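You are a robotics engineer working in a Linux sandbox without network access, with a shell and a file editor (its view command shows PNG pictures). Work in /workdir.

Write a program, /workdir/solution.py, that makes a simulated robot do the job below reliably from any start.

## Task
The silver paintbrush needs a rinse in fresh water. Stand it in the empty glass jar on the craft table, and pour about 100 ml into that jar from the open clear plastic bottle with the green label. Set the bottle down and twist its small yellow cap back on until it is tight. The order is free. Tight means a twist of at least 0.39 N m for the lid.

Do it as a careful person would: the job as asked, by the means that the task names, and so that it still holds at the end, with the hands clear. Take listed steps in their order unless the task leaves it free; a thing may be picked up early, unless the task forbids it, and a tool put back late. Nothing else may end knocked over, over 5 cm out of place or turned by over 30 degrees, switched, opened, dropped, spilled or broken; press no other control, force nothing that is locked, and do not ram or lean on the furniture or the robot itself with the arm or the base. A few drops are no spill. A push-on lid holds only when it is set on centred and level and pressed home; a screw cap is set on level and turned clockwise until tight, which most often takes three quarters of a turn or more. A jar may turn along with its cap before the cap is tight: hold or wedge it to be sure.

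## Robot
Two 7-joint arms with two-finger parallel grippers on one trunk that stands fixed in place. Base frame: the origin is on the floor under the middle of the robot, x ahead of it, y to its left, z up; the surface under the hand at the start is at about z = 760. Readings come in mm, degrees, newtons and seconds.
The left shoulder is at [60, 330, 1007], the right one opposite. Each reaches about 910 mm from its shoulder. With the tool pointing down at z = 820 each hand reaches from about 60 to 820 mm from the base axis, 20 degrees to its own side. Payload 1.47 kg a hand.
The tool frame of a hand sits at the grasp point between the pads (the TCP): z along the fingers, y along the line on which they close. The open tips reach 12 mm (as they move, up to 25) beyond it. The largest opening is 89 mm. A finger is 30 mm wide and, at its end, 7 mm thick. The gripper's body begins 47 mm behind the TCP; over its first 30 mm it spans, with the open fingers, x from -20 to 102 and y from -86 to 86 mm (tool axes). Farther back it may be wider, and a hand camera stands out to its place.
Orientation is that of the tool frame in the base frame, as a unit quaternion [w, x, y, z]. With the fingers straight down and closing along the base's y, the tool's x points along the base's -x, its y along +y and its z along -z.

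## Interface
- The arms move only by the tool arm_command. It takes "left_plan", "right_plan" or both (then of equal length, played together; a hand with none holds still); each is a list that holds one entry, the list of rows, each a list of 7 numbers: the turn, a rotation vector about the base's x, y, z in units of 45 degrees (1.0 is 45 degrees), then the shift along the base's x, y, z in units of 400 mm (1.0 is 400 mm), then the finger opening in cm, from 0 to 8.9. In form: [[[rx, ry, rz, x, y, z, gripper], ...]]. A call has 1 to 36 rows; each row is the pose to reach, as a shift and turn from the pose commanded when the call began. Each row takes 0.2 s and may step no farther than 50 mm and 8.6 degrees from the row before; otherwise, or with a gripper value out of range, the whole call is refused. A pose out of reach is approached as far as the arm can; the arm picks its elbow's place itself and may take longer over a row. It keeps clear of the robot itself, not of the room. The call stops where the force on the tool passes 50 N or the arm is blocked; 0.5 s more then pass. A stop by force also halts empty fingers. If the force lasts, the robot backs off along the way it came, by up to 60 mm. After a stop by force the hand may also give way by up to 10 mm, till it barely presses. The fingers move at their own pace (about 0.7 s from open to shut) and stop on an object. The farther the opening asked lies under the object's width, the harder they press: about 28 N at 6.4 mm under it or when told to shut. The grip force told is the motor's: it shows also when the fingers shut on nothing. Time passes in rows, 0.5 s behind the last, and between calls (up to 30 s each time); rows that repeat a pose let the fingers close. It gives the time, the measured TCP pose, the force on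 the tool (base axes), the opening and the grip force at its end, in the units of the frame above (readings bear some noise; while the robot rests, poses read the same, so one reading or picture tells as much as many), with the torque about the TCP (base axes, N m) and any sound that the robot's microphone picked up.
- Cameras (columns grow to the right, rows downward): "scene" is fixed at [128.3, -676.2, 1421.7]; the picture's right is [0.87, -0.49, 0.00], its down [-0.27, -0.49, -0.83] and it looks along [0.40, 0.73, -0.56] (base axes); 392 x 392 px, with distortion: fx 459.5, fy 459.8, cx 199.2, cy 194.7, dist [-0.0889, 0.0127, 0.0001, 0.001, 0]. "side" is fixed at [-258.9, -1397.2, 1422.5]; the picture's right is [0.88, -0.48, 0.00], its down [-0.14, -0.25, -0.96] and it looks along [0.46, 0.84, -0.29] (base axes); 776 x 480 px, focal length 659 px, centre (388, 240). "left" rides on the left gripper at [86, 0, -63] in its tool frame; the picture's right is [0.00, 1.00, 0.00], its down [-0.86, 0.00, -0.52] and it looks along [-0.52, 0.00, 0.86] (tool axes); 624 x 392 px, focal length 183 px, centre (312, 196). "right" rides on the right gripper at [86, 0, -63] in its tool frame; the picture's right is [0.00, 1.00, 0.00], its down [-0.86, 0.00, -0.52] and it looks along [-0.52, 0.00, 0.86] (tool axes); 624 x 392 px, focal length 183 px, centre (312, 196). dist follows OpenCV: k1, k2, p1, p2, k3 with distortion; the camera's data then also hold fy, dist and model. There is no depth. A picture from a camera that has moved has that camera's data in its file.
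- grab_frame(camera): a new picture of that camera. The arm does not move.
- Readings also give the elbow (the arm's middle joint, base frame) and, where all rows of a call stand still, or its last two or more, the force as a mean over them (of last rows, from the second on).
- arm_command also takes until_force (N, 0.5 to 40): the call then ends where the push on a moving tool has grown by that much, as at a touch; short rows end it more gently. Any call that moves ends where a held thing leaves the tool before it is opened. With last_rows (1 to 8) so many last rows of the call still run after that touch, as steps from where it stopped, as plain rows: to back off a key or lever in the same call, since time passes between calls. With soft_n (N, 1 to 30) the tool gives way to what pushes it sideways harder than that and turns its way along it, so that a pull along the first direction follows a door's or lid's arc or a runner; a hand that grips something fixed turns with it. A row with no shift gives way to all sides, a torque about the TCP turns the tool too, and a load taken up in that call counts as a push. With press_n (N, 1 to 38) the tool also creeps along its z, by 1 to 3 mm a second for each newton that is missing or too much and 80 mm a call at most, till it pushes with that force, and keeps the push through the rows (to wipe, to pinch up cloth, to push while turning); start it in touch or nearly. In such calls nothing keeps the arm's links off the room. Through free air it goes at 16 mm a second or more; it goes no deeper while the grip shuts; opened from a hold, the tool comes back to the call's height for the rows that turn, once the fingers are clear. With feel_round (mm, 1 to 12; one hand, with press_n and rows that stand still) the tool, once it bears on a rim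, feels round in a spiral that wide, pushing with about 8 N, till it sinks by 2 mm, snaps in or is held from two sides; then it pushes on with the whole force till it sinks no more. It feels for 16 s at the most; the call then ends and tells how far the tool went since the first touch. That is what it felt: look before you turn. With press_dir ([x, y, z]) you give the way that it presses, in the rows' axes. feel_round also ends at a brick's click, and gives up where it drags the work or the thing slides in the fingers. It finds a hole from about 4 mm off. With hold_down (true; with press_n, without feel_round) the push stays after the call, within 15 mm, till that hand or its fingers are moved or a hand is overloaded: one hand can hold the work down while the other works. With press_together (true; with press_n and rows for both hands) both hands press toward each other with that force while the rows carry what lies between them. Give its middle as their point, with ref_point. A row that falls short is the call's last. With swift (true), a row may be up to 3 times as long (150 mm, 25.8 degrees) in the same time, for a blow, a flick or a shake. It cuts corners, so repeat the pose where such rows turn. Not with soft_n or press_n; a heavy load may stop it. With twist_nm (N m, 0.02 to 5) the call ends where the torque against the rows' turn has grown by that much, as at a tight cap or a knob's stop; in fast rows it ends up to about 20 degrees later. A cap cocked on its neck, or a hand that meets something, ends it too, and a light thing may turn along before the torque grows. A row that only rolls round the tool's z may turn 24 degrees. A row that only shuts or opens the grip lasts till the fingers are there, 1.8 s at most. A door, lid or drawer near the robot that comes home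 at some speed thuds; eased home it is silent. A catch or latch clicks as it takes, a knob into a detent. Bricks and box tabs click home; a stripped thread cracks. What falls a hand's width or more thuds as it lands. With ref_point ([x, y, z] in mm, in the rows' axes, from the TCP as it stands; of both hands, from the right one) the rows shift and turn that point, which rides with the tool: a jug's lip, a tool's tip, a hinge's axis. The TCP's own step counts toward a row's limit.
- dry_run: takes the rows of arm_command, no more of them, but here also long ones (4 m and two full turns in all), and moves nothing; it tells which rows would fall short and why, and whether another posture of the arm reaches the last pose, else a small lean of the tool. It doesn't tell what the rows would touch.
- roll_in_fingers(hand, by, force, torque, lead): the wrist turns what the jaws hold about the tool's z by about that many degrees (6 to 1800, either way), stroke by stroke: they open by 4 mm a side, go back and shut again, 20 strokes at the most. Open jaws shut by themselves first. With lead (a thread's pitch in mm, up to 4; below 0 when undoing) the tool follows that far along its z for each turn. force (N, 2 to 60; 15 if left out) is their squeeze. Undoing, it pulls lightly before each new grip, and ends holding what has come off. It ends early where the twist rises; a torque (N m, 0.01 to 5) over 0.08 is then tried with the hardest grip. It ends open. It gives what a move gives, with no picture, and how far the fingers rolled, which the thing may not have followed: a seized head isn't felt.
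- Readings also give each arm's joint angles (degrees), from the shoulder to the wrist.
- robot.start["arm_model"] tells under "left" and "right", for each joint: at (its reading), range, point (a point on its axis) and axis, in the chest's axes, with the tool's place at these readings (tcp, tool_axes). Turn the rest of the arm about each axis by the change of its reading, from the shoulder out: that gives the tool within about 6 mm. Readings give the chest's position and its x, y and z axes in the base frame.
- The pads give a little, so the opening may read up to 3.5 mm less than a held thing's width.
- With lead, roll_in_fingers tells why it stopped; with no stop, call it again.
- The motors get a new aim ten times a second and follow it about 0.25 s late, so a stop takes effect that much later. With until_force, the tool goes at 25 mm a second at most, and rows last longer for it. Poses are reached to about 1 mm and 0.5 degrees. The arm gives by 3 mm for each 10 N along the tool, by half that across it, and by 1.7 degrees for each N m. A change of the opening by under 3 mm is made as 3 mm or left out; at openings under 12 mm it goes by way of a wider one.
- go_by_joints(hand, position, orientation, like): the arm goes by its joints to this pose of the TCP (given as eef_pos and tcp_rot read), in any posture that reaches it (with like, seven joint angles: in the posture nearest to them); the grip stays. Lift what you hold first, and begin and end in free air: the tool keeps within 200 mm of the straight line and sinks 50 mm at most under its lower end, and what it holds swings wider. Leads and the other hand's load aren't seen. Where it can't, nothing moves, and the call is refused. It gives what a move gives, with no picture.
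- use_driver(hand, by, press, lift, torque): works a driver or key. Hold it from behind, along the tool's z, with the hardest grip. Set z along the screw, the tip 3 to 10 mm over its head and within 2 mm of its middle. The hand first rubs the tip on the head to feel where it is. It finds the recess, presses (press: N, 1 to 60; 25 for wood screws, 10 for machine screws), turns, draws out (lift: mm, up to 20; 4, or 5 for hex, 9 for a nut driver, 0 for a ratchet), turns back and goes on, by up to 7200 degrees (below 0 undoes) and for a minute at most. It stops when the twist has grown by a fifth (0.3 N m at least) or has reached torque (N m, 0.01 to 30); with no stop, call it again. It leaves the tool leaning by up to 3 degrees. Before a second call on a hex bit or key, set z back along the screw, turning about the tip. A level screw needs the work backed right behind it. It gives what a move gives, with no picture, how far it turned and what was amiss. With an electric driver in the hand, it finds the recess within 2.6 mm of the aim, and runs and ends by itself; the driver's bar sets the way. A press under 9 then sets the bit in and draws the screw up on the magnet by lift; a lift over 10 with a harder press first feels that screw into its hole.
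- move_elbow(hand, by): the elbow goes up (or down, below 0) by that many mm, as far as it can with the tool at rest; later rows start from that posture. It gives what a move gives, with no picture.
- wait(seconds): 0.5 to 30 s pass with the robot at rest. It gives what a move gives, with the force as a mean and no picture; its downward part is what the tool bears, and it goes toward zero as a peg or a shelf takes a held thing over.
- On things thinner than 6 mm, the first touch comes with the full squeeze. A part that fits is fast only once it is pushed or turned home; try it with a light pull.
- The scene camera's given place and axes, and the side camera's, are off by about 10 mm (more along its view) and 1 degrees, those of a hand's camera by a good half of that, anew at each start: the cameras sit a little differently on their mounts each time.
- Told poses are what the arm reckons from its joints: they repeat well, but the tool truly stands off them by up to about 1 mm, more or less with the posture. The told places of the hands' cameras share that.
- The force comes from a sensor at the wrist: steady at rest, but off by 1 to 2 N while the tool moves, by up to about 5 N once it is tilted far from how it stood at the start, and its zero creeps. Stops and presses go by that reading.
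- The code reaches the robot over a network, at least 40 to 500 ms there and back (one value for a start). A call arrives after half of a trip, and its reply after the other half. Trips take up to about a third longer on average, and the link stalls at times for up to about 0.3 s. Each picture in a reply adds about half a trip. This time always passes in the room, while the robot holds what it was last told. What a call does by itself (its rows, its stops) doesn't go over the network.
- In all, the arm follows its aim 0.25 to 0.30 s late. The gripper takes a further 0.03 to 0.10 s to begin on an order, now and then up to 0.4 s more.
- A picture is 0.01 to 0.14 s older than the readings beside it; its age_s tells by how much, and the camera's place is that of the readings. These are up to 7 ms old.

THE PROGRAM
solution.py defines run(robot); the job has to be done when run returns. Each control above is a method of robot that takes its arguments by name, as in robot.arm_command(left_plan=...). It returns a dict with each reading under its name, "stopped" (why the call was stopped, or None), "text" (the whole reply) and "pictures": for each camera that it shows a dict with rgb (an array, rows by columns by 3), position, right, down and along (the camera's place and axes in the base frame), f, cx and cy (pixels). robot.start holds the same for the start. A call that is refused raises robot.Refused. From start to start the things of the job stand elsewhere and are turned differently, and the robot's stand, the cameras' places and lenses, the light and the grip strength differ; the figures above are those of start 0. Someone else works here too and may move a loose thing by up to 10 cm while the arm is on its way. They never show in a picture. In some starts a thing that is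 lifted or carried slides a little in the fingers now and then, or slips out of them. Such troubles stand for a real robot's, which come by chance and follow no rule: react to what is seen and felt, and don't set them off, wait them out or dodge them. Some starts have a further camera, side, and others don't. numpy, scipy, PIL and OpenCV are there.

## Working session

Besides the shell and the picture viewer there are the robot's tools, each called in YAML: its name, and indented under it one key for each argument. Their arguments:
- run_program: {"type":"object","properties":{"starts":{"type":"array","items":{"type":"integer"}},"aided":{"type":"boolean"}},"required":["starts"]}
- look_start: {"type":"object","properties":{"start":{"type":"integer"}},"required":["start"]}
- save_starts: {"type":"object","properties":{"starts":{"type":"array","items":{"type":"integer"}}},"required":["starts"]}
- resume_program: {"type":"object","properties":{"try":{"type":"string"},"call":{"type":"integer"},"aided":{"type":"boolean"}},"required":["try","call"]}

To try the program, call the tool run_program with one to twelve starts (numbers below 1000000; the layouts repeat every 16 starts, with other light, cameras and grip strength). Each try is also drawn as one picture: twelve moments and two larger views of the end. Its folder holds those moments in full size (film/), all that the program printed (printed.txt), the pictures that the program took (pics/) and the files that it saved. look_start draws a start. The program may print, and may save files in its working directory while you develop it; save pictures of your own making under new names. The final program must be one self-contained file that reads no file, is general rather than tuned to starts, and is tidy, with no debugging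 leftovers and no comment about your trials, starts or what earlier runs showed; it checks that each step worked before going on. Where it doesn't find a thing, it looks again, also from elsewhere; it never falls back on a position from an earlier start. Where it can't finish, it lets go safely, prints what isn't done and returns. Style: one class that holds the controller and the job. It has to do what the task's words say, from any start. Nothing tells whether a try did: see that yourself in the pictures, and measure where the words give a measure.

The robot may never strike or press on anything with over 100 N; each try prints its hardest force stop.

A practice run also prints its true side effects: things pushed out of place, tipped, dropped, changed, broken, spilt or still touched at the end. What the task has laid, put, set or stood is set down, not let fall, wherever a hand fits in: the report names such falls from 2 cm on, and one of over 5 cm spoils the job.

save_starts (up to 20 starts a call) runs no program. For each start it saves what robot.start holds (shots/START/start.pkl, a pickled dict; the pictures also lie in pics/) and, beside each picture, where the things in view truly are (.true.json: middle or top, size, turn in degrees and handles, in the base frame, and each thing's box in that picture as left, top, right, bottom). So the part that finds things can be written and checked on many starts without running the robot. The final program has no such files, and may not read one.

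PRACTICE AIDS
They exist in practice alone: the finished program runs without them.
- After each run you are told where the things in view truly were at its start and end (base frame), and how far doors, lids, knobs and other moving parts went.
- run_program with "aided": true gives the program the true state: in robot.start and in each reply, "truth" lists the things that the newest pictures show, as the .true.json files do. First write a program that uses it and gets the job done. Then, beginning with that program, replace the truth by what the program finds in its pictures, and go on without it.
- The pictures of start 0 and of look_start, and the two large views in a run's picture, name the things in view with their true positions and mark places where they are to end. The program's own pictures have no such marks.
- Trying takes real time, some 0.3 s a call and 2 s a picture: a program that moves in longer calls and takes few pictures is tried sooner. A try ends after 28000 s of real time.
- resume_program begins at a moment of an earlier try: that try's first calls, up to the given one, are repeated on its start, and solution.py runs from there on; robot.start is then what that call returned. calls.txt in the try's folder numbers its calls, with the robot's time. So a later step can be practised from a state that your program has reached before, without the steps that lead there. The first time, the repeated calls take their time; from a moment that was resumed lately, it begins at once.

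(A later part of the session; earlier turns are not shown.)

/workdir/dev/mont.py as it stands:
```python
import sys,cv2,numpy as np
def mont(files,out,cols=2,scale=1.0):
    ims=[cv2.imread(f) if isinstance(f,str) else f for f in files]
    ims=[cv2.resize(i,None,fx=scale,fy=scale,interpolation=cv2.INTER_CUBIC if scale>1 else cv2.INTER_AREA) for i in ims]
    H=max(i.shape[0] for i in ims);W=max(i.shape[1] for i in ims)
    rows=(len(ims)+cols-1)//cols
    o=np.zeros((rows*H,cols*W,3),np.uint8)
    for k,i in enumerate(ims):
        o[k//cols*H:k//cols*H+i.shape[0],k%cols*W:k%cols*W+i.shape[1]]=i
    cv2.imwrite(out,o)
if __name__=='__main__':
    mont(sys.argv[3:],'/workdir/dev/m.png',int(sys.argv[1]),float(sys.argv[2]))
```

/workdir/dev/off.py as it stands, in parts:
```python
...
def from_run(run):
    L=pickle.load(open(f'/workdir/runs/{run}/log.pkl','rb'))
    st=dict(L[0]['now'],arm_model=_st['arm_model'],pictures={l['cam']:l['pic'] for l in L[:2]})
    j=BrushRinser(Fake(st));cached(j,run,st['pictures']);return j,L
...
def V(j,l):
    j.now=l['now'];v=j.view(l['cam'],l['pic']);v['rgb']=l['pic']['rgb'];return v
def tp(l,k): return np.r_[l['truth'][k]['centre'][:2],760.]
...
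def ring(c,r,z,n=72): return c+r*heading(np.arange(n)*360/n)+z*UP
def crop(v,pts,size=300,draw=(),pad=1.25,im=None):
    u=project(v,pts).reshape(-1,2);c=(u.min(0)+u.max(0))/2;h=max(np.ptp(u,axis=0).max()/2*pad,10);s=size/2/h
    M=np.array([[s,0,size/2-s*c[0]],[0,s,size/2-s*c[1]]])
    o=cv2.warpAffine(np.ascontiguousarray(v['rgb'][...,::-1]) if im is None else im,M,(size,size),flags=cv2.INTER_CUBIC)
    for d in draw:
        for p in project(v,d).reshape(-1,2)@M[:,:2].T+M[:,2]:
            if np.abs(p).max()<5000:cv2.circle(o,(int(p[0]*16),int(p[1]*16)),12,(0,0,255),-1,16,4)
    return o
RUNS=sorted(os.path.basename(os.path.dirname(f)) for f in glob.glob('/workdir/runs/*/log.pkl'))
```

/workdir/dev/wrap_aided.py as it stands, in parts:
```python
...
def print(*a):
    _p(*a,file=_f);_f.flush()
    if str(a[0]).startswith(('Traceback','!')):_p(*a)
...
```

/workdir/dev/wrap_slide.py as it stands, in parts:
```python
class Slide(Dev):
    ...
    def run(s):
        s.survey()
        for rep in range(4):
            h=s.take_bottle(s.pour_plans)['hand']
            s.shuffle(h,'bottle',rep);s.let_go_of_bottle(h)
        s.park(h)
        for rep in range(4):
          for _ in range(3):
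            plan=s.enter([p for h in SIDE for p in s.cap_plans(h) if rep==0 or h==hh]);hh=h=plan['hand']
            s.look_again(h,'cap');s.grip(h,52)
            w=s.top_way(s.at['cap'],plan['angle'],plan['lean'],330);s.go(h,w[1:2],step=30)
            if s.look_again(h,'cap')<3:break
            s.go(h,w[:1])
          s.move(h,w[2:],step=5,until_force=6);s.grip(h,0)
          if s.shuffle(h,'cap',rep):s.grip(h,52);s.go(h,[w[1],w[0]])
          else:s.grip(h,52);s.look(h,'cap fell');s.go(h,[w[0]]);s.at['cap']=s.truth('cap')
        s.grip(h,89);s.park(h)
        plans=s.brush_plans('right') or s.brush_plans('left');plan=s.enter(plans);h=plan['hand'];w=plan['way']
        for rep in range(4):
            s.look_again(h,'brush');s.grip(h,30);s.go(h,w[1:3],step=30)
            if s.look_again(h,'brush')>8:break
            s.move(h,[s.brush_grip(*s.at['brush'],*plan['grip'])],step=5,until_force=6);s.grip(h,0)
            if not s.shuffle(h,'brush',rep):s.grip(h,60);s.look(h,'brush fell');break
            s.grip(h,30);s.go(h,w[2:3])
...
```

View /workdir/dev/m.png

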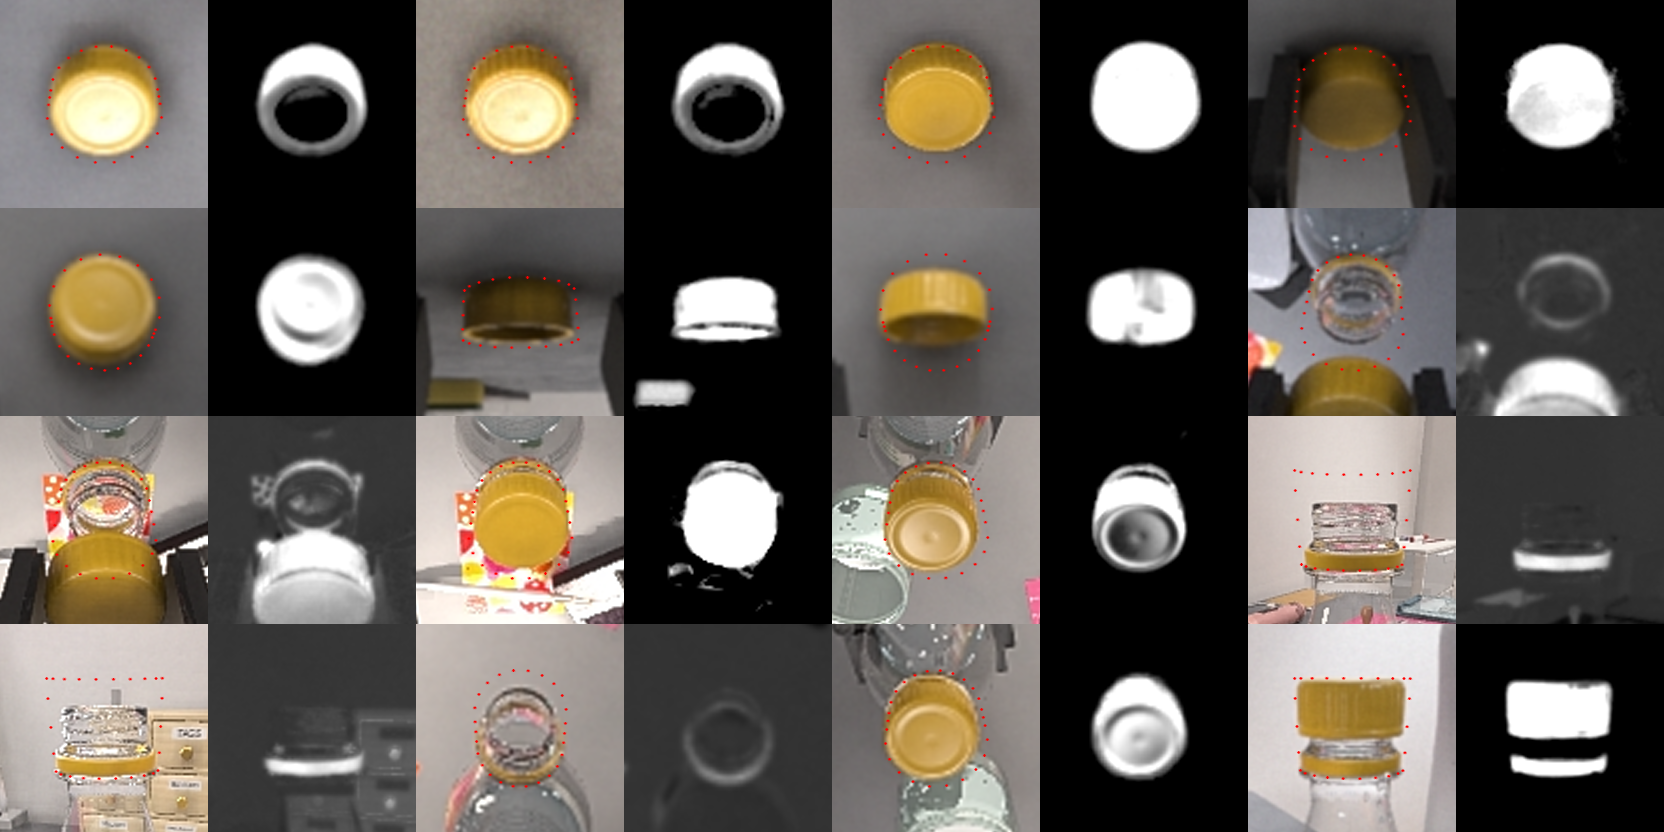

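```bash
cd /workdir/dev; sed -i "s/^RUNS=.*/RUNS=[r for r in sorted(os.path.basename(os.path.dirname(f)) for f in glob.glob('\/workdir\/runs\/*\/log.pkl')) if r[:3]>='008']/" off.py; cat > fl.py <<'E'
from off import *
F=[];U=[]
for run in RUNS:
    j,L=from_run(run)
    for i,l in enumerate(L):
        o=l['truth'].get('cap')
        if not o or o['centre'][2]>768 or l['tag'] not in('again cap','search cap','cap fell'):continue
        v=V(j,l);c=tp(l,'cap')
        if np.linalg.norm(v['place']-c)>420:continue
        im=crop(v,np.r_[ring(c,16,0),ring(c,16,13)],130,[],1.3);cv2.putText(im,f"{run[1:3]}.{run[9:]}:{i}",(2,10),0,0.35,(0,0,255))
        (F if o['tilt']>90 else U).append(im)
print(len(F),len(U));F=F[:24]
mont(F+[F[0]*0]*(-len(F)%12)+U[::max(1,len(U)//47)][:48],'m.png',12,1)
E
python fl.py
```

```text
18 153
```

View /workdir/dev/m.png

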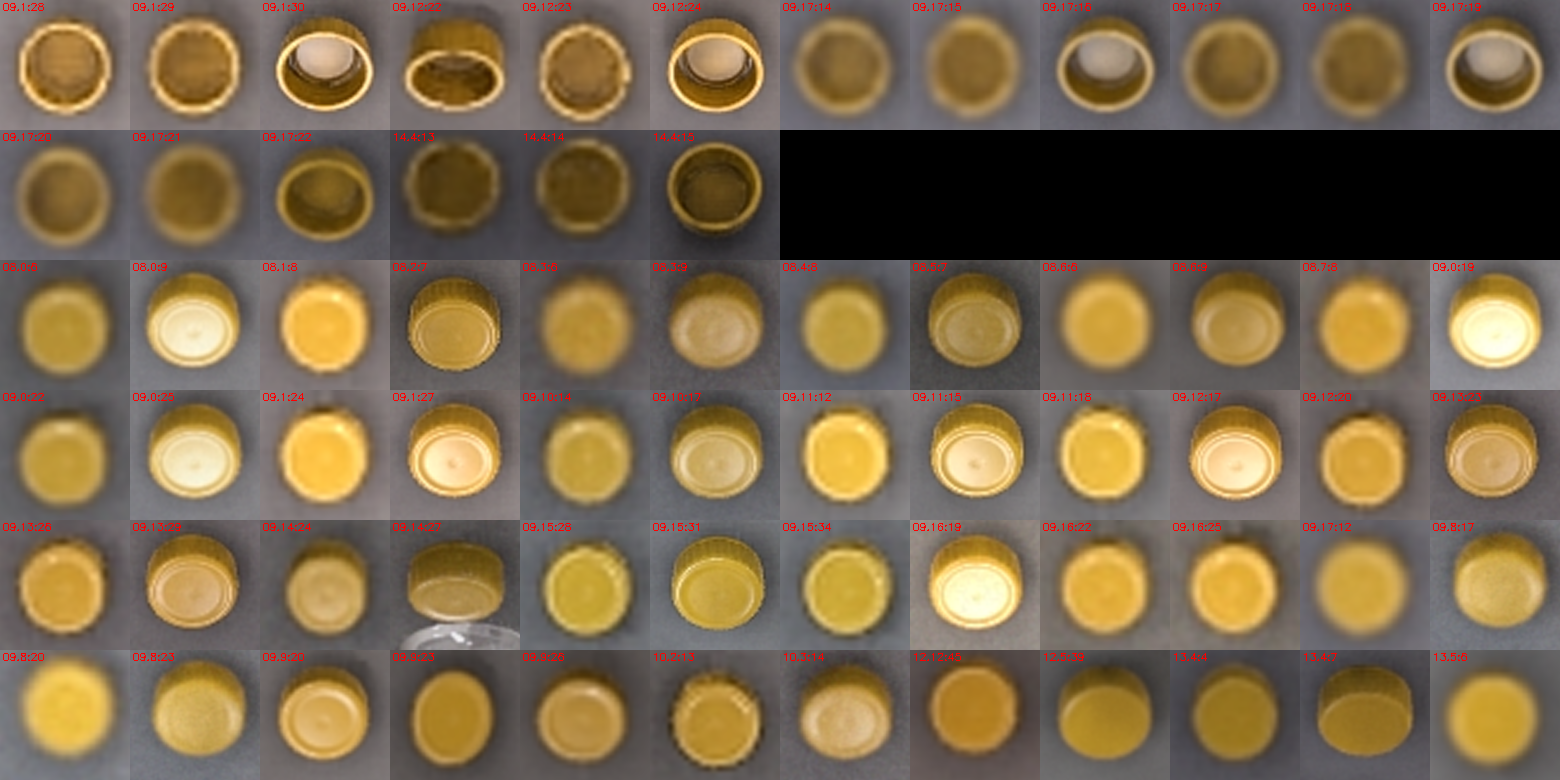

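```bash
cd /workdir; ls; ls dev; wc dev/*.py
```

```text
dev
pics
runs
shots
solution.py
start0
a.txt
b.txt
base.py
c.txt
cal
cam.py
core.py
cr.py
ev1.py
ev2.py
fing.pkl
fing.py
fing2.py
fl.py
j.txt
job.py
kin.py
lv.py
lv2.py
lv3.py
m.png
maps.py
mont.py
off.py
rect.py
rights.png
scenes.png
see.py
show.py
st.py
sv.py
t1.py
t2.py
th.py
tplan.py
tw.py
v1.py
wrap_aided.py
wrap_flow.py
wrap_slide.py
wrap_tol.py
   43   139  2581 dev/base.py
   55   360  3228 dev/cam.py
  505  3231 26304 dev/core.py
   10    66   686 dev/cr.py
    9    27   523 dev/ev1.py
   24    85  1722 dev/ev2.py
   14    37   953 dev/fing.py
   49   117  3059 dev/fing2.py
   13    38   595 dev/fl.py
  253  1063 11589 dev/job.py
   46   173  3214 dev/kin.py
   15    41   817 dev/lv.py
    8    23   377 dev/lv2.py
   17    40   917 dev/lv3.py
   17    33   757 dev/maps.py
   12    44   627 dev/mont.py
   43   133  2625 dev/off.py
   15    30   930 dev/rect.py
   55   394  3293 dev/see.py
   10    38   617 dev/show.py
   17    39   766 dev/st.py
   19    40  1006 dev/sv.py
   17    42   810 dev/t1.py
   12    46   571 dev/t2.py
    9    27   550 dev/th.py
   31    99  1541 dev/tplan.py
    8    23   463 dev/tw.py
   10    24   319 dev/v1.py
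   73   209  3941 dev/wrap_aided.py
   37    77  1695 dev/wrap_flow.py
   47   112  2658 dev/wrap_slide.py
   44   103  2590 dev/wrap_tol.py
 1537  6953 82324 total
```

```bash
cd /workdir/dev; cat core.py
```

```text
"""Pour 100 ml of water into the jar, cap the bottle and stand the paintbrush in the jar.

Lengths are in mm, angles in degrees unless said otherwise, and a pose is (position, axes).
"""
from functools import partial
from itertools import product

import cv2
import numpy as np
from scipy.ndimage import gaussian_filter, map_coordinates
from scipy.optimize import least_squares
from scipy.spatial.transform import Rotation

UP = np.array([0.0, 0.0, 1.0])
SIDE = {"left": 1, "right": -1}
OTHER = {"left": "right", "right": "left"}
TABLE = 760.0
OPEN = 89.0
TIP = 25.3

# The things of the job.
DOSE = 100.0
BOTTLE_OUTLINE = ([0, 130, 187, 194, 195, 202, 203, 213], [32, 32, 13, 13, 16, 16, 13, 13])
LIP_HEIGHT, LIP_RADIUS = 213.0, 12.0
CAP_HEIGHT, CAP_RADIUS, SEAT = 13.0, 16.0, 6.5
JAR_HEIGHT = 100.0
BRUSH_LENGTH = 213.0
SOLIDS = {"bottle": [(33, 145), (25, 170), (18, 218)], "jar": [(44, 101)]}

# Balls (x, y, z, radius) that fill a hand, in its tool frame.
HAND = np.array([
    [0, 36, -72, 24], [0, -36, -72, 24], [0, 0, -72, 26], [0, 22, -105, 36], [0, -22, -105, 36],
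    [0, 0, -140, 43], [0, 0, -175, 45], [0, 0, -212, 48], [0, 0, -250, 50],
    [-45, 0, -115, 26], [87, 0, -64, 20], [62, 0, -100, 15]], float)
FINGER = np.array([[7, 4, 12, 9], [-7, 4, 12, 9], [0, 8, -12, 15], [0, 20, -32, 15]], float)

# Balls that fill the arms' pedestals and the mast, in the base frame.
TRUNK = np.array([[60, 330 * side, z, 75] for side in (1, -1) for z in (800, 900, 1000)]
                 + [[-100, 0, z, 50] for z in range(800, 1500, 80)], float)

# The hand camera's nominal mount, and the outline of one open finger, in the tool frame.
MOUNT = np.array([86.2, 0.0, -63.2])
MOUNT_AXES = np.array([[0, 1, 0], [-0.8563, 0, -0.5165], [-0.5165, 0, 0.8563]])
FINGER_EDGES = np.array([
    [[-14.74, -44.4, 9], [-14.74, -44.4, -18]], [[10, -44.4, 13.3], [-10, -44.4, 13.3]],
    [[15.58, -49.3, 12.2], [15.58, -46, 12.2]], [[15.58, -51.2, 0], [15.58, -51.2, 10]],
    [[8.24, -57.71, -22], [8.24, -57.71, -7]], [[8.66, -73.3, -42], [8.66, -67.33, -36]]])


def unit(v):
    return v / np.linalg.norm(v, axis=-1, keepdims=True)


def heading(angle):
    a = np.radians(angle)
    return np.stack([np.cos(a), np.sin(a), np.zeros_like(a)], -1)


def turn(axis, angle):
    return Rotation.from_rotvec(unit(axis) * np.radians(angle)).as_matrix()


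def axes(along, camera_side):
    """Tool axes with the fingers along one direction and the camera toward another."""
    z = unit(along)
    x = unit(camera_side - z * (camera_side @ z))
    return np.column_stack([x, np.cross(z, x), z])


def sample(image, uv):
    return map_coordinates(image, [uv[..., 1], uv[..., 0]], order=1, mode="nearest")


def project(view, points):
    local = (points - view["place"]) @ view["axes"].T
    return view["centre"] + view["f"] * local[..., :2] / np.maximum(local[..., 2:], 1e-3)


def strongest_rise(image, spots, normals, reach):
    """Where, within reach along each normal, the image rises most steeply, and by how much."""
    steps = np.arange(-reach - 1, reach + 1.01, 0.25)
    profiles = sample(image, spots[:, None] + steps[:, None] * normals[:, None])
    rises, steps = profiles[:, 8:] - profiles[:, :-8], steps[4:-4]
    weights = np.maximum(rises - 0.6 * rises.max(1, keepdims=True), 0)
    weights *= np.abs(steps - steps[rises.argmax(1), None]) < 1.7
    return weights @ steps / (weights.sum(1) + 1e-9), rises.max(1)


class BrushRinser:
    def __init__(self, robot):
        self.robot = robot
        self.now = robot.start
        self.aim = {hand: self.pose(hand) for hand in SIDE}
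        self.opening = {hand: self.now[hand + "_gripper_width"] for hand in SIDE}
        self.model = robot.start["arm_model"]
        self.chest = np.array(robot.start["chest position"])
        self.mount_error = {hand: np.zeros(6) for hand in SIDE}
        self.camera_shift = {}
        for hand in SIDE:
            place, tool = self.pose(hand)
            told = robot.start["pictures"][hand]["position"]
            self.camera_shift[hand] = place + tool @ MOUNT - told
        self.at = {}
        self.poured = 0.0

    # ---------------------------------------------------------------- moving

    def call(self, control, **arguments):
        reply = getattr(self.robot, control)(**arguments)
        if "t" in reply:
            self.now = reply
        return reply

    def pose(self, hand):
        tool = Rotation.from_quat(self.now[hand + "_tcp_rot"], scalar_first=True).as_matrix()
        return np.array(self.now[hand + "_eef_pos"], float), tool

    def joints(self, hand):
        return np.radians(self.now[hand + "_joint angles"])

    def width(self, hand):
        return self.now[hand + "_gripper_width"]

    def rows(self, hand, poses, origin):
        return [[*Rotation.from_matrix(tool @ origin[1].T).as_rotvec(degrees=True) / 45,
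                 *(place - origin[0]) / 400, self.opening[hand] / 10] for place, tool in poses]

    def move(self, hand, poses, step=45.0, swing=8.0, **stops):
        """Go through the poses in straight lines; tell whether the move ran to its end."""
        way = [self.aim[hand]]
        for place, tool in poses:
            start, start_tool = way[-1]
            spin = Rotation.from_matrix(tool @ start_tool.T).as_rotvec()
            count = int(max(np.linalg.norm(place - start) / step,
                            np.degrees(np.linalg.norm(spin)) / swing)) + 1
            way += [(start + (place - start) * k / count,
                     Rotation.from_rotvec(spin * k / count).as_matrix() @ start_tool)
                    for k in range(1, count + 1)]
        for first in range(1, len(way), 36):
            part = way[first:first + 36]
            plan = {hand + "_plan": [self.rows(hand, part, self.aim[hand])]}
            if self.call("arm_command", **plan, **stops)["stopped"]:
                self.aim[hand] = self.pose(hand)
                return False
            self.aim[hand] = part[-1]
        return True

    def go(self, hand, poses, **pace):
        """A move through free air, which has to arrive."""
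        if not self.move(hand, poses, **pace):
            raise RuntimeError(f"the {hand} hand was stopped: {self.now['stopped']}")
        if np.linalg.norm(self.pose(hand)[0] - poses[-1][0]) > 6:
            self.aim[hand] = self.pose(hand)
            raise RuntimeError(f"the {hand} hand fell short")

    def shifted(self, hand, shift):
        return self.aim[hand][0] + shift, self.aim[hand][1]

    def grip(self, hand, opening):
        self.opening[hand] = opening
        self.move(hand, [self.aim[hand]])
        return self.width(hand)

    def lift_force(self, hand, seconds=0.5):
        return self.call("wait", seconds=seconds)[hand + "_mean force"][2]

    # ---------------------------------------------------------------- planning

    def chain(self, hand, q):
        """TCP, tool axes, joint points and joint axes for many postures (radians) at once."""
        model = self.model[hand]
        spin = np.tile(np.eye(3), (len(q), 1, 1))
        shift = np.tile(self.chest, (len(q), 1))
        points, hinges = [], []
        for angle, point, axis in zip((q - np.radians(model["at"])).T,
                                      np.array(model["point"]), unit(np.array(model["axis"]))):
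            points.append(spin @ point + shift)
            hinges.append(spin @ axis)
            spin = spin @ Rotation.from_rotvec(angle[:, None] * axis).as_matrix()
            shift = points[-1] - spin @ point
        return (spin @ model["tcp"] + shift, spin @ np.transpose(model["tool_axes"]),
                np.stack(points, 1), np.stack(hinges, 1))

    def solve(self, hand, q, places, tools, rounds, centring=0.0):
        """Postures near q that reach the poses by the least joint motion, and what is missed."""
        low, high = np.radians(self.model[hand]["range"]).T
        for _ in range(rounds):
            tcp, tool, points, hinges = self.chain(hand, q)
            spin = Rotation.from_matrix(tools @ tool.transpose(0, 2, 1)).as_rotvec()
            miss = np.concatenate([(places - tcp) / 300, spin], 1)
            rates = np.concatenate([np.cross(hinges, tcp[:, None] - points) / 300, hinges], 2)
            pull = -centring * ((2 * q - low - high) / (high - low)) ** 5
            rest = miss - np.einsum("nji,nj->ni", rates, pull)
            gram = rates.transpose(0, 2, 1) @ rates + 1e-3 * np.eye(6)
            change = pull + (rates @ np.linalg.solve(gram, rest[..., None]))[..., 0]
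            change /= np.maximum(1, np.abs(change).max(1, keepdims=True) / 0.4)
            q = np.clip(q + change, low, high)
        return q, np.abs(miss).max(1)

    def balls(self, hand, q, opening):
        """Centres and radii of balls that fill fingers, hand, forearm and upper arm."""
        tcp, tool, points, hinges = self.chain(hand, q)
        finger = FINGER + [0, opening / 2, 0, 0]
        parts = np.vstack([finger, finger * [1, -1, 1, 1], HAND])
        near = tcp[:, None] + parts[:, :3] @ tool.transpose(0, 2, 1)
        shoulder, elbow, wrist = points[:, 1], points[:, 3], points[:, 5]
        bend = elbow + (wrist - elbow) * 0.05
        bend = wrist + hinges[:, 4] * np.sum((bend - wrist) * hinges[:, 4], 1, keepdims=True)
        arm = [wrist + (bend - wrist) * k for k in (0, 0.2, 0.4, 0.6, 0.8)]
        arm += [elbow + (shoulder - elbow) * k for k in (0, 0.3, 0.6)]
        radii = np.r_[parts[:, 3], 56, 52, 52, 55, 62, 85, 75, 75]
        return np.concatenate([near, np.stack(arm, 1)], 1), radii

    def arm_balls(self, hand, posture):
        centres, radii = self.balls(hand, posture[None], self.opening[hand])
        return np.column_stack([centres[0], radii])

    def clearance(self, hand, q, opening, robot_balls, things, load=None):
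        """Least distance of each posture from table, far furniture, things and robot."""
        centres, radii = self.balls(hand, q, opening)
        out = np.hypot(centres[..., 0], centres[..., 1])
        height = centres[..., 2] - TABLE
        clutter = np.interp(out, [480, 540, 600, 760, 800], [5, 15, 22, 28, 65])
        gaps = [3 * (height - radii - clutter)[:, 2 * len(FINGER):],
                np.where(height + radii > 440, 780, 880) - out - radii]
        if load is not None:
            centres = np.concatenate([load[..., :3], centres], 1)
            radii = np.r_[load[0, :, 3], radii]
        for name in things:
            out = np.linalg.norm(centres[..., :2] - self.at[name][:2], axis=-1)
            for radius, top in SOLIDS[name]:
                over = np.maximum(centres[..., 2] - TABLE - top, 0)
                gaps.append(np.hypot(np.maximum(out - radius, 0), over) - radii)
        outer = centres[:, :-2]
        squares = (np.sum(outer ** 2, -1)[..., None] + np.sum(robot_balls[:, :3] ** 2, -1)
                   - 2 * outer @ robot_balls[:, :3].T)
        gaps.append((np.sqrt(np.abs(squares)) - robot_balls[:, 3]).min(-1) - radii[:-2])
        return np.min([gap.min(1) for gap in gaps], 0)

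    def plan(self, hand, options, opening, things, keep_off=()):
        """Rank the options, each a way through poses, with the posture to begin it in.

        An option may carry a load (balls in the tool frame) from its pose number "loaded" on.
        """
        current = self.joints(hand)
        low, high = np.radians(self.model[hand]["range"]).T
        robot_balls = np.vstack([TRUNK, self.arm_balls(OTHER[hand], self.joints(OTHER[hand])), *keep_off])
        places = np.array([[pose[0] for pose in option["way"]] for option in options])
        tools = np.array([[pose[1] for pose in option["way"]] for option in options])
        loads = np.array([option.get("load", [[0, 0, -100, 1]]) for option in options], float)

        _, firsts, entry = np.unique(np.c_[places[:, 0], tools[:, 0].reshape(-1, 9)].round(3),
                                     axis=0, return_index=True, return_inverse=True)
        seeds = np.array([current] + [np.radians([base, 10, 0, 110, roll, 80, spin])
                                      for base in (-40, 40) for roll in (-100, 0, 100)
                                      for spin in (-120, 0, 120)])
        goal = np.repeat(firsts, len(seeds))
        q = np.tile(seeds, (len(firsts), 1))
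        q, _ = self.solve(hand, q, places[goal, 0], tools[goal, 0], 20, centring=0.25)
        q, miss = self.solve(hand, q, places[goal, 0], tools[goal, 0], 4)
        grouped = q.reshape(len(firsts), len(seeds), 7)
        alike = np.abs(grouped[:, :, None] - grouped[:, None]).max(-1) < 0.35
        alike &= (miss < 0.01).reshape(len(firsts), 1, len(seeds))
        miss[np.tril(alike, -1).any(-1).ravel()] = 1
        everything = [name for name in SOLIDS if name in self.at]
        start_gap = self.clearance(hand, current[None], self.opening[hand], robot_balls, everything)
        for share in np.linspace(0.1, 1, 10):
            gap = self.clearance(hand, current + share * (q - current), self.opening[hand],
                                 robot_balls, everything)
            miss[gap < min(20, start_gap[0] - 2)] = 1
        pick = (entry.reshape(-1, 1) * len(seeds) + np.arange(len(seeds))).ravel()
        which = np.repeat(np.arange(len(options)), len(seeds))
        q, miss = q[pick], miss[pick]

        q, which = q[miss < 0.01], which[miss < 0.01]
        postures = q[:, None]
        worst = np.tile([1e3, 1e3, 0.0], (len(q), 1))
        for leg in range(1, places.shape[1]):
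            shift = places[:, leg] - places[:, leg - 1]
            spin = Rotation.from_matrix(tools[:, leg] @ tools[:, leg - 1].transpose(0, 2, 1)).as_rotvec()
            size = np.maximum(np.linalg.norm(shift, axis=1) / 40, np.linalg.norm(spin, axis=1) / 0.17)
            count = int(size[which].max(initial=0)) + 1
            for k in range(1, count + 1):
                if not len(q):
                    return []
                place = (places[:, leg - 1] + shift * k / count)[which]
                tool = (Rotation.from_rotvec(spin * k / count).as_matrix() @ tools[:, leg - 1])[which]
                before = q
                q, miss = self.solve(hand, q, place, tool, 3)
                load = None
                if leg > options[0].get("loaded", np.inf):
                    load = loads[which]
                    load[..., :3] = place[:, None] + load[..., :3] @ tool.transpose(0, 2, 1)
                gap = self.clearance(hand, q, opening, robot_balls, things, load)
                slack = np.degrees(np.minimum(q - low, high - q))
                slack[:, 3] = np.minimum(slack[:, 3], np.degrees(q[:, 3]) - 32)
                rate = np.abs(q - before).max(1) / np.maximum(size[which] / count, 0.1)
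                worst = np.c_[np.minimum(worst[:, 0], gap), np.minimum(worst[:, 1], slack.min(1)),
                              np.maximum(worst[:, 2], rate)]
                fine = (miss < 0.01) & (gap > 1) & (slack.min(1) > 2)
                q, which, postures, worst = q[fine], which[fine], postures[fine], worst[fine]
            postures = np.concatenate([postures, q[:, None]], 1)
        cost = (6 * np.maximum(0, 1 - worst[:, 0] / 30) ** 2 + 4 * np.maximum(0, 1 - worst[:, 1] / 25) ** 2
                + 3 * worst[:, 2] + 0.12 * np.abs(postures[:, 0] - current).sum(1))
        ranked = [dict(options[i], hand=hand, postures=on_the_way, worst=low_marks,
                       cost=c + options[i].get("cost", 0))
                  for i, on_the_way, c, low_marks in zip(which, postures, cost, worst)]
        return sorted(ranked, key=lambda plan: plan["cost"])

    def enter(self, plans):
        """Take up the first pose of the best plan that the robot agrees to; return that plan."""
        for plan in sorted(plans, key=lambda plan: plan["cost"])[:8]:
            hand, way = plan["hand"], plan["way"]
            quaternion = Rotation.from_matrix(way[0][1]).as_quat(scalar_first=True)
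            try:
                self.call("go_by_joints", hand=hand, position=way[0][0].tolist(),
                          orientation=quaternion.tolist(), like=np.degrees(plan["postures"][0]).tolist())
            except self.robot.Refused:
                continue
            self.aim[hand] = way[0]
            if self.now["stopped"]:
                self.aim[hand] = self.pose(hand)
                raise RuntimeError(f"the {hand} hand was stopped: {self.now['stopped']}")
            trial = {hand + "_plan": [self.rows(hand, way[1:], way[0])]}
            if "fall short" not in self.call("dry_run", **trial)["text"]:
                return plan
        raise RuntimeError("no clear way was found")

    def park_pose(self, hand):
        side = SIDE[hand]
        return np.array([310.0, 420.0 * side, 1150.0]), axes(-UP - 0.45 * heading(90 * side), heading(180))

    def park(self, hand):
        pose = self.park_pose(hand)
        if np.linalg.norm(self.aim[hand][0] - pose[0]) > 5:
            self.enter(self.plan(hand, [{"way": [pose, pose]}], self.opening[hand], []))

    # ---------------------------------------------------------------- ways

    def bottle_way(self, angle, back=85):
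        """High above, in front of and round the bottle, with the fingers nearly level."""
        ahead = heading(angle)
        tool = axes(ahead - 0.12 * UP, UP)
        hold = self.at["bottle"] + 82 * UP + 5 * ahead
        return [(hold - back * ahead + 250 * UP, tool), (hold - 85 * ahead + 45 * UP, tool), (hold, tool)]

    def pour_pose(self, angle, tilt):
        """The pose that tips the bottle forward with its lip low over the jar's middle."""
        ahead = heading(angle)
        back = np.interp(tilt, [0, 45, 85], [60, 2, 6])
        heights = np.arange(LIP_HEIGHT + 1)
        along, across = heights - LIP_HEIGHT, np.interp(heights, *BOTTLE_OUTLINE) - LIP_RADIUS
        sin, cos = np.sin(np.radians(tilt)), np.cos(np.radians(tilt))
        spare = np.interp(tilt, [0, 40, 70], [40, 30, 14])
        floor = np.interp(along * sin + across * cos - back, [-100, -52], [55, JAR_HEIGHT + spare])
        lip = self.at["jar"] - back * ahead + np.max(floor - along * cos + across * sin) * UP
        tip = turn(np.cross(UP, ahead), tilt)
        reach = (LIP_HEIGHT - 82) * UP + (LIP_RADIUS - 5) * ahead
        return lip - tip @ reach, tip @ axes(ahead - 0.12 * UP, UP)

    def pour_plans(self):
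        options = []
        pours = {angle: [self.pour_pose(angle, tilt) for tilt in (0, 25, 50, 75, 100)]
                 for angle in range(0, 360, 15)}
        for angle in range(0, 360, 15):
            way = self.bottle_way(angle)
            hold, tool = way[-1]
            load = [[*tool.T @ (self.at["bottle"] + height * UP - hold), radius]
                    for height, radius in ((30, 33), (75, 33), (120, 33), (160, 22))]
            for swing in range(-150, 151, 15):
                options.append({
                    "way": way + [(hold + 140 * UP, tool)] + pours[(angle + swing) % 360],
                    "approach": partial(self.bottle_way, angle), "load": load, "loaded": 2,
                    "angle": angle + swing, "cost": abs(swing) / 150})
        return [plan for hand in SIDE for plan in self.plan(hand, options, OPEN, ["jar"])]

    @staticmethod
    def view_way(target, azimuth, elevation, distance, roll):
        """Down to a pose that aims the hand's camera at the target."""
        along = -unit(heading(azimuth) + np.tan(np.radians(elevation)) * UP)
        tool = turn(along, roll) @ axes(along, UP) @ axes(MOUNT_AXES[2], -MOUNT_AXES[1]).T
        place = target - distance * along - tool @ MOUNT
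        return [(np.r_[place[:2], max(place[2], TABLE + 290)], tool), (place, tool)]

    def watch_plans(self, pour):
        """Ways for the free hand to a view of the jar from the side, clear of the pouring arm."""
        jar, ahead = self.at["jar"], heading(pour["angle"])
        keep_off = [self.arm_balls(pour["hand"], posture) for posture in pour["postures"][-5:]]
        keep_off += [[*jar - 115 * ahead + 130 * UP, 75], [*jar - 45 * ahead + 150 * UP, 50]]
        options = [{"way": self.view_way(jar + 35 * UP, pour["angle"] + aside, elevation, distance, roll),
                    "cost": distance / 50 + elevation / 10}
                   for aside, elevation, distance, roll
                   in product(range(-100, 101, 25), (28, 42), (190, 260, 350), (0, 75, -75, 180))]
        return self.plan(OTHER[pour["hand"]], options, OPEN, ["jar"], keep_off)

    def hold_plans(self, hand):
        approaches = [partial(self.bottle_way, angle, back)
                      for angle, back in product(range(0, 360, 15), (85, 125, 170))]
        return self.plan(hand, [{"way": way(), "approach": way} for way in approaches], OPEN, ["jar"])

    @staticmethod
    def leaning(angle, lean):
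        """Tool axes that point down, with the hand leaning toward the side of its camera."""
        side = heading(angle)
        return axes(-UP - np.tan(np.radians(lean)) * side, side)

    def cap_grip(self, underside, angle, lean):
        tool = self.leaning(angle, lean)
        rise = 1.5 + 7.5 * abs(np.sin(np.radians(2 * lean)))
        return underside + rise * UP - TIP * tool[:, 2], tool

    @staticmethod
    def from_above(hold, tool, height):
        top = np.r_[(hold - 100 * tool[:, 2])[:2], TABLE + height]
        return [(top, tool), (hold - 45 * tool[:, 2], tool), (hold, tool)]

    def cap_way(self, angle, lean):
        return self.from_above(*self.cap_grip(self.at["cap"], angle, lean), 290)

    def over_neck(self, angle, lean, rise):
        return self.cap_grip(self.at["bottle"] + (LIP_HEIGHT + rise) * UP, angle, lean)

    def cap_plans(self, goal, hands):
        """Ways to pick the cap up and to carry it to the goal, the place of its underside."""
        options = []
        for angle, lean, swing in product(range(0, 360, 15), (0, 12, 24, -15, -30), (0, 45, -45)):
            way = self.cap_way(angle, lean)
            hold, tool = way[-1]
            over = self.cap_grip(goal, angle + swing, lean)
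            clear = np.r_[(hold - 25 * tool[:, 2])[:2], over[0][2]]
            options.append({
                "way": way + [(clear, tool), over], "approach": partial(self.cap_way, angle, lean),
                "angle": angle + swing, "lean": lean, "cost": abs(lean) / 6 + abs(swing) / 200})
        return [plan for hand in hands for plan in self.plan(hand, options, 50, list(SOLIDS))]

    def twist_way(self, angle):
        return self.from_above(*self.over_neck(angle, 0, -SEAT), 340)

    def twist_plans(self, hand):
        options = [{"way": self.twist_way(angle), "approach": partial(self.twist_way, angle)}
                   for angle in range(0, 360, 15)]
        return self.plan(hand, options, 50, ["jar"])

    def quarter_turn(self, angle, upright):
        """Poses that take the cap by a corner of the pads, tip it by 90 degrees and put it back."""
        pinch = np.array([0, 0, TIP - 4] if upright else [-11, 0, TIP - 3])
        heights = (CAP_RADIUS, 12) if upright else (CAP_HEIGHT / 2, CAP_RADIUS + 3)
        poses = []
        for lean, height in ((-56, heights[0]), (-50, 32), (-11, 32), (28, 32), (34, heights[1])):
            tool = self.leaning(angle, lean)
            poses.append((self.at["cap"] + height * UP - tool @ pinch, tool))
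        return poses

    def flip_way(self, angle, upright):
        return self.from_above(*self.quarter_turn(angle, upright)[0], 270)

    def flip_plans(self, angles, upright):
        options = []
        for angle in angles:
            way = self.flip_way(angle, upright) + self.quarter_turn(angle, upright)[1:]
            options.append({"way": way + self.from_above(*way[-1], 270)[1::-1], "angle": angle,
                            "approach": partial(self.flip_way, angle, upright)})
        return [plan for hand in SIDE for plan in self.plan(hand, options, 50, list(SOLIDS))]

    def brush_way(self, lean, roll, side, rise, pull):
        """Down to a pinch of the brush's handle, clear of the lamp above it."""
        end, along = self.at["brush"]
        level = unit(along * [1, 1, 0])
        tool = turn(level, roll) @ axes(-UP + np.tan(np.radians(lean)) * level, -side * level)
        spot = end + 55 * along
        sink = 15 * abs(tool[2, 0]) + 22 * abs(tool[2, 1])
        tips = max(spot[2] - 9, TABLE + 1.5 + sink)
        hold = spot + tool[:, 2] * ((tips - spot[2]) / tool[2, 2] - TIP)
        top = np.r_[(hold + pull)[:2], TABLE + 310]
        return [(place, tool) for place in (top, hold + rise * UP, hold + 70 * UP, hold)]

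    def brush_in(self, pose):
        """The tip and the direction of the lying brush in the frame of a pose."""
        end, along = self.at["brush"]
        return pose[1].T @ (end + BRUSH_LENGTH * along - pose[0]), pose[1].T @ along

    def stand_way(self, tip, along, angle):
        """Into the jar and away, with a brush whose tip and direction are given in the tool frame."""
        out = heading(angle)
        poses = []
        for lean, across, height in ((20, -10, 245), (20, -10, 120), (26, -26, 35), (33, -29, 8)):
            down = -np.sin(np.radians(lean)) * out - np.cos(np.radians(lean)) * UP
            tool = axes(down, out) @ axes(along, np.array([0.0, 0.0, 1.0])).T
            poses.append((self.at["jar"] + across * out + height * UP - tool @ tip, tool))
        place, tool = poses[-1]
        return poses + [(place - 45 * tool[:, 2], tool), (place - 60 * tool[:, 2] + 190 * UP, tool)]

    def brush_plans(self, hand):
        inward = unit((np.array([60, 330 * SIDE[hand], 0]) - self.at["brush"][0]) * [1, 1, 0])
        options = []
        for lean, roll, side, (rise, pull) in product(
                (0, 15, 30, -15), (0, 12, -12), (1, -1), ((240, 60), (200, 120), (130, 190))):
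            approach = partial(self.brush_way, lean, roll, side, rise, pull * inward)
            way = approach()
            tip, along = self.brush_in(way[-1])
            load = [[*tip - along * k, 6] for k in range(0, 220, 35)]
            options += [{"way": way + way[1::-1] + self.stand_way(tip, along, angle), "approach": approach,
                         "load": load, "loaded": 3, "angle": angle, "cost": abs(lean) / 30 + abs(roll) / 8}
                        for angle in range(0, 360, 20)]
        return self.plan(hand, options, 30, ["bottle"])
```

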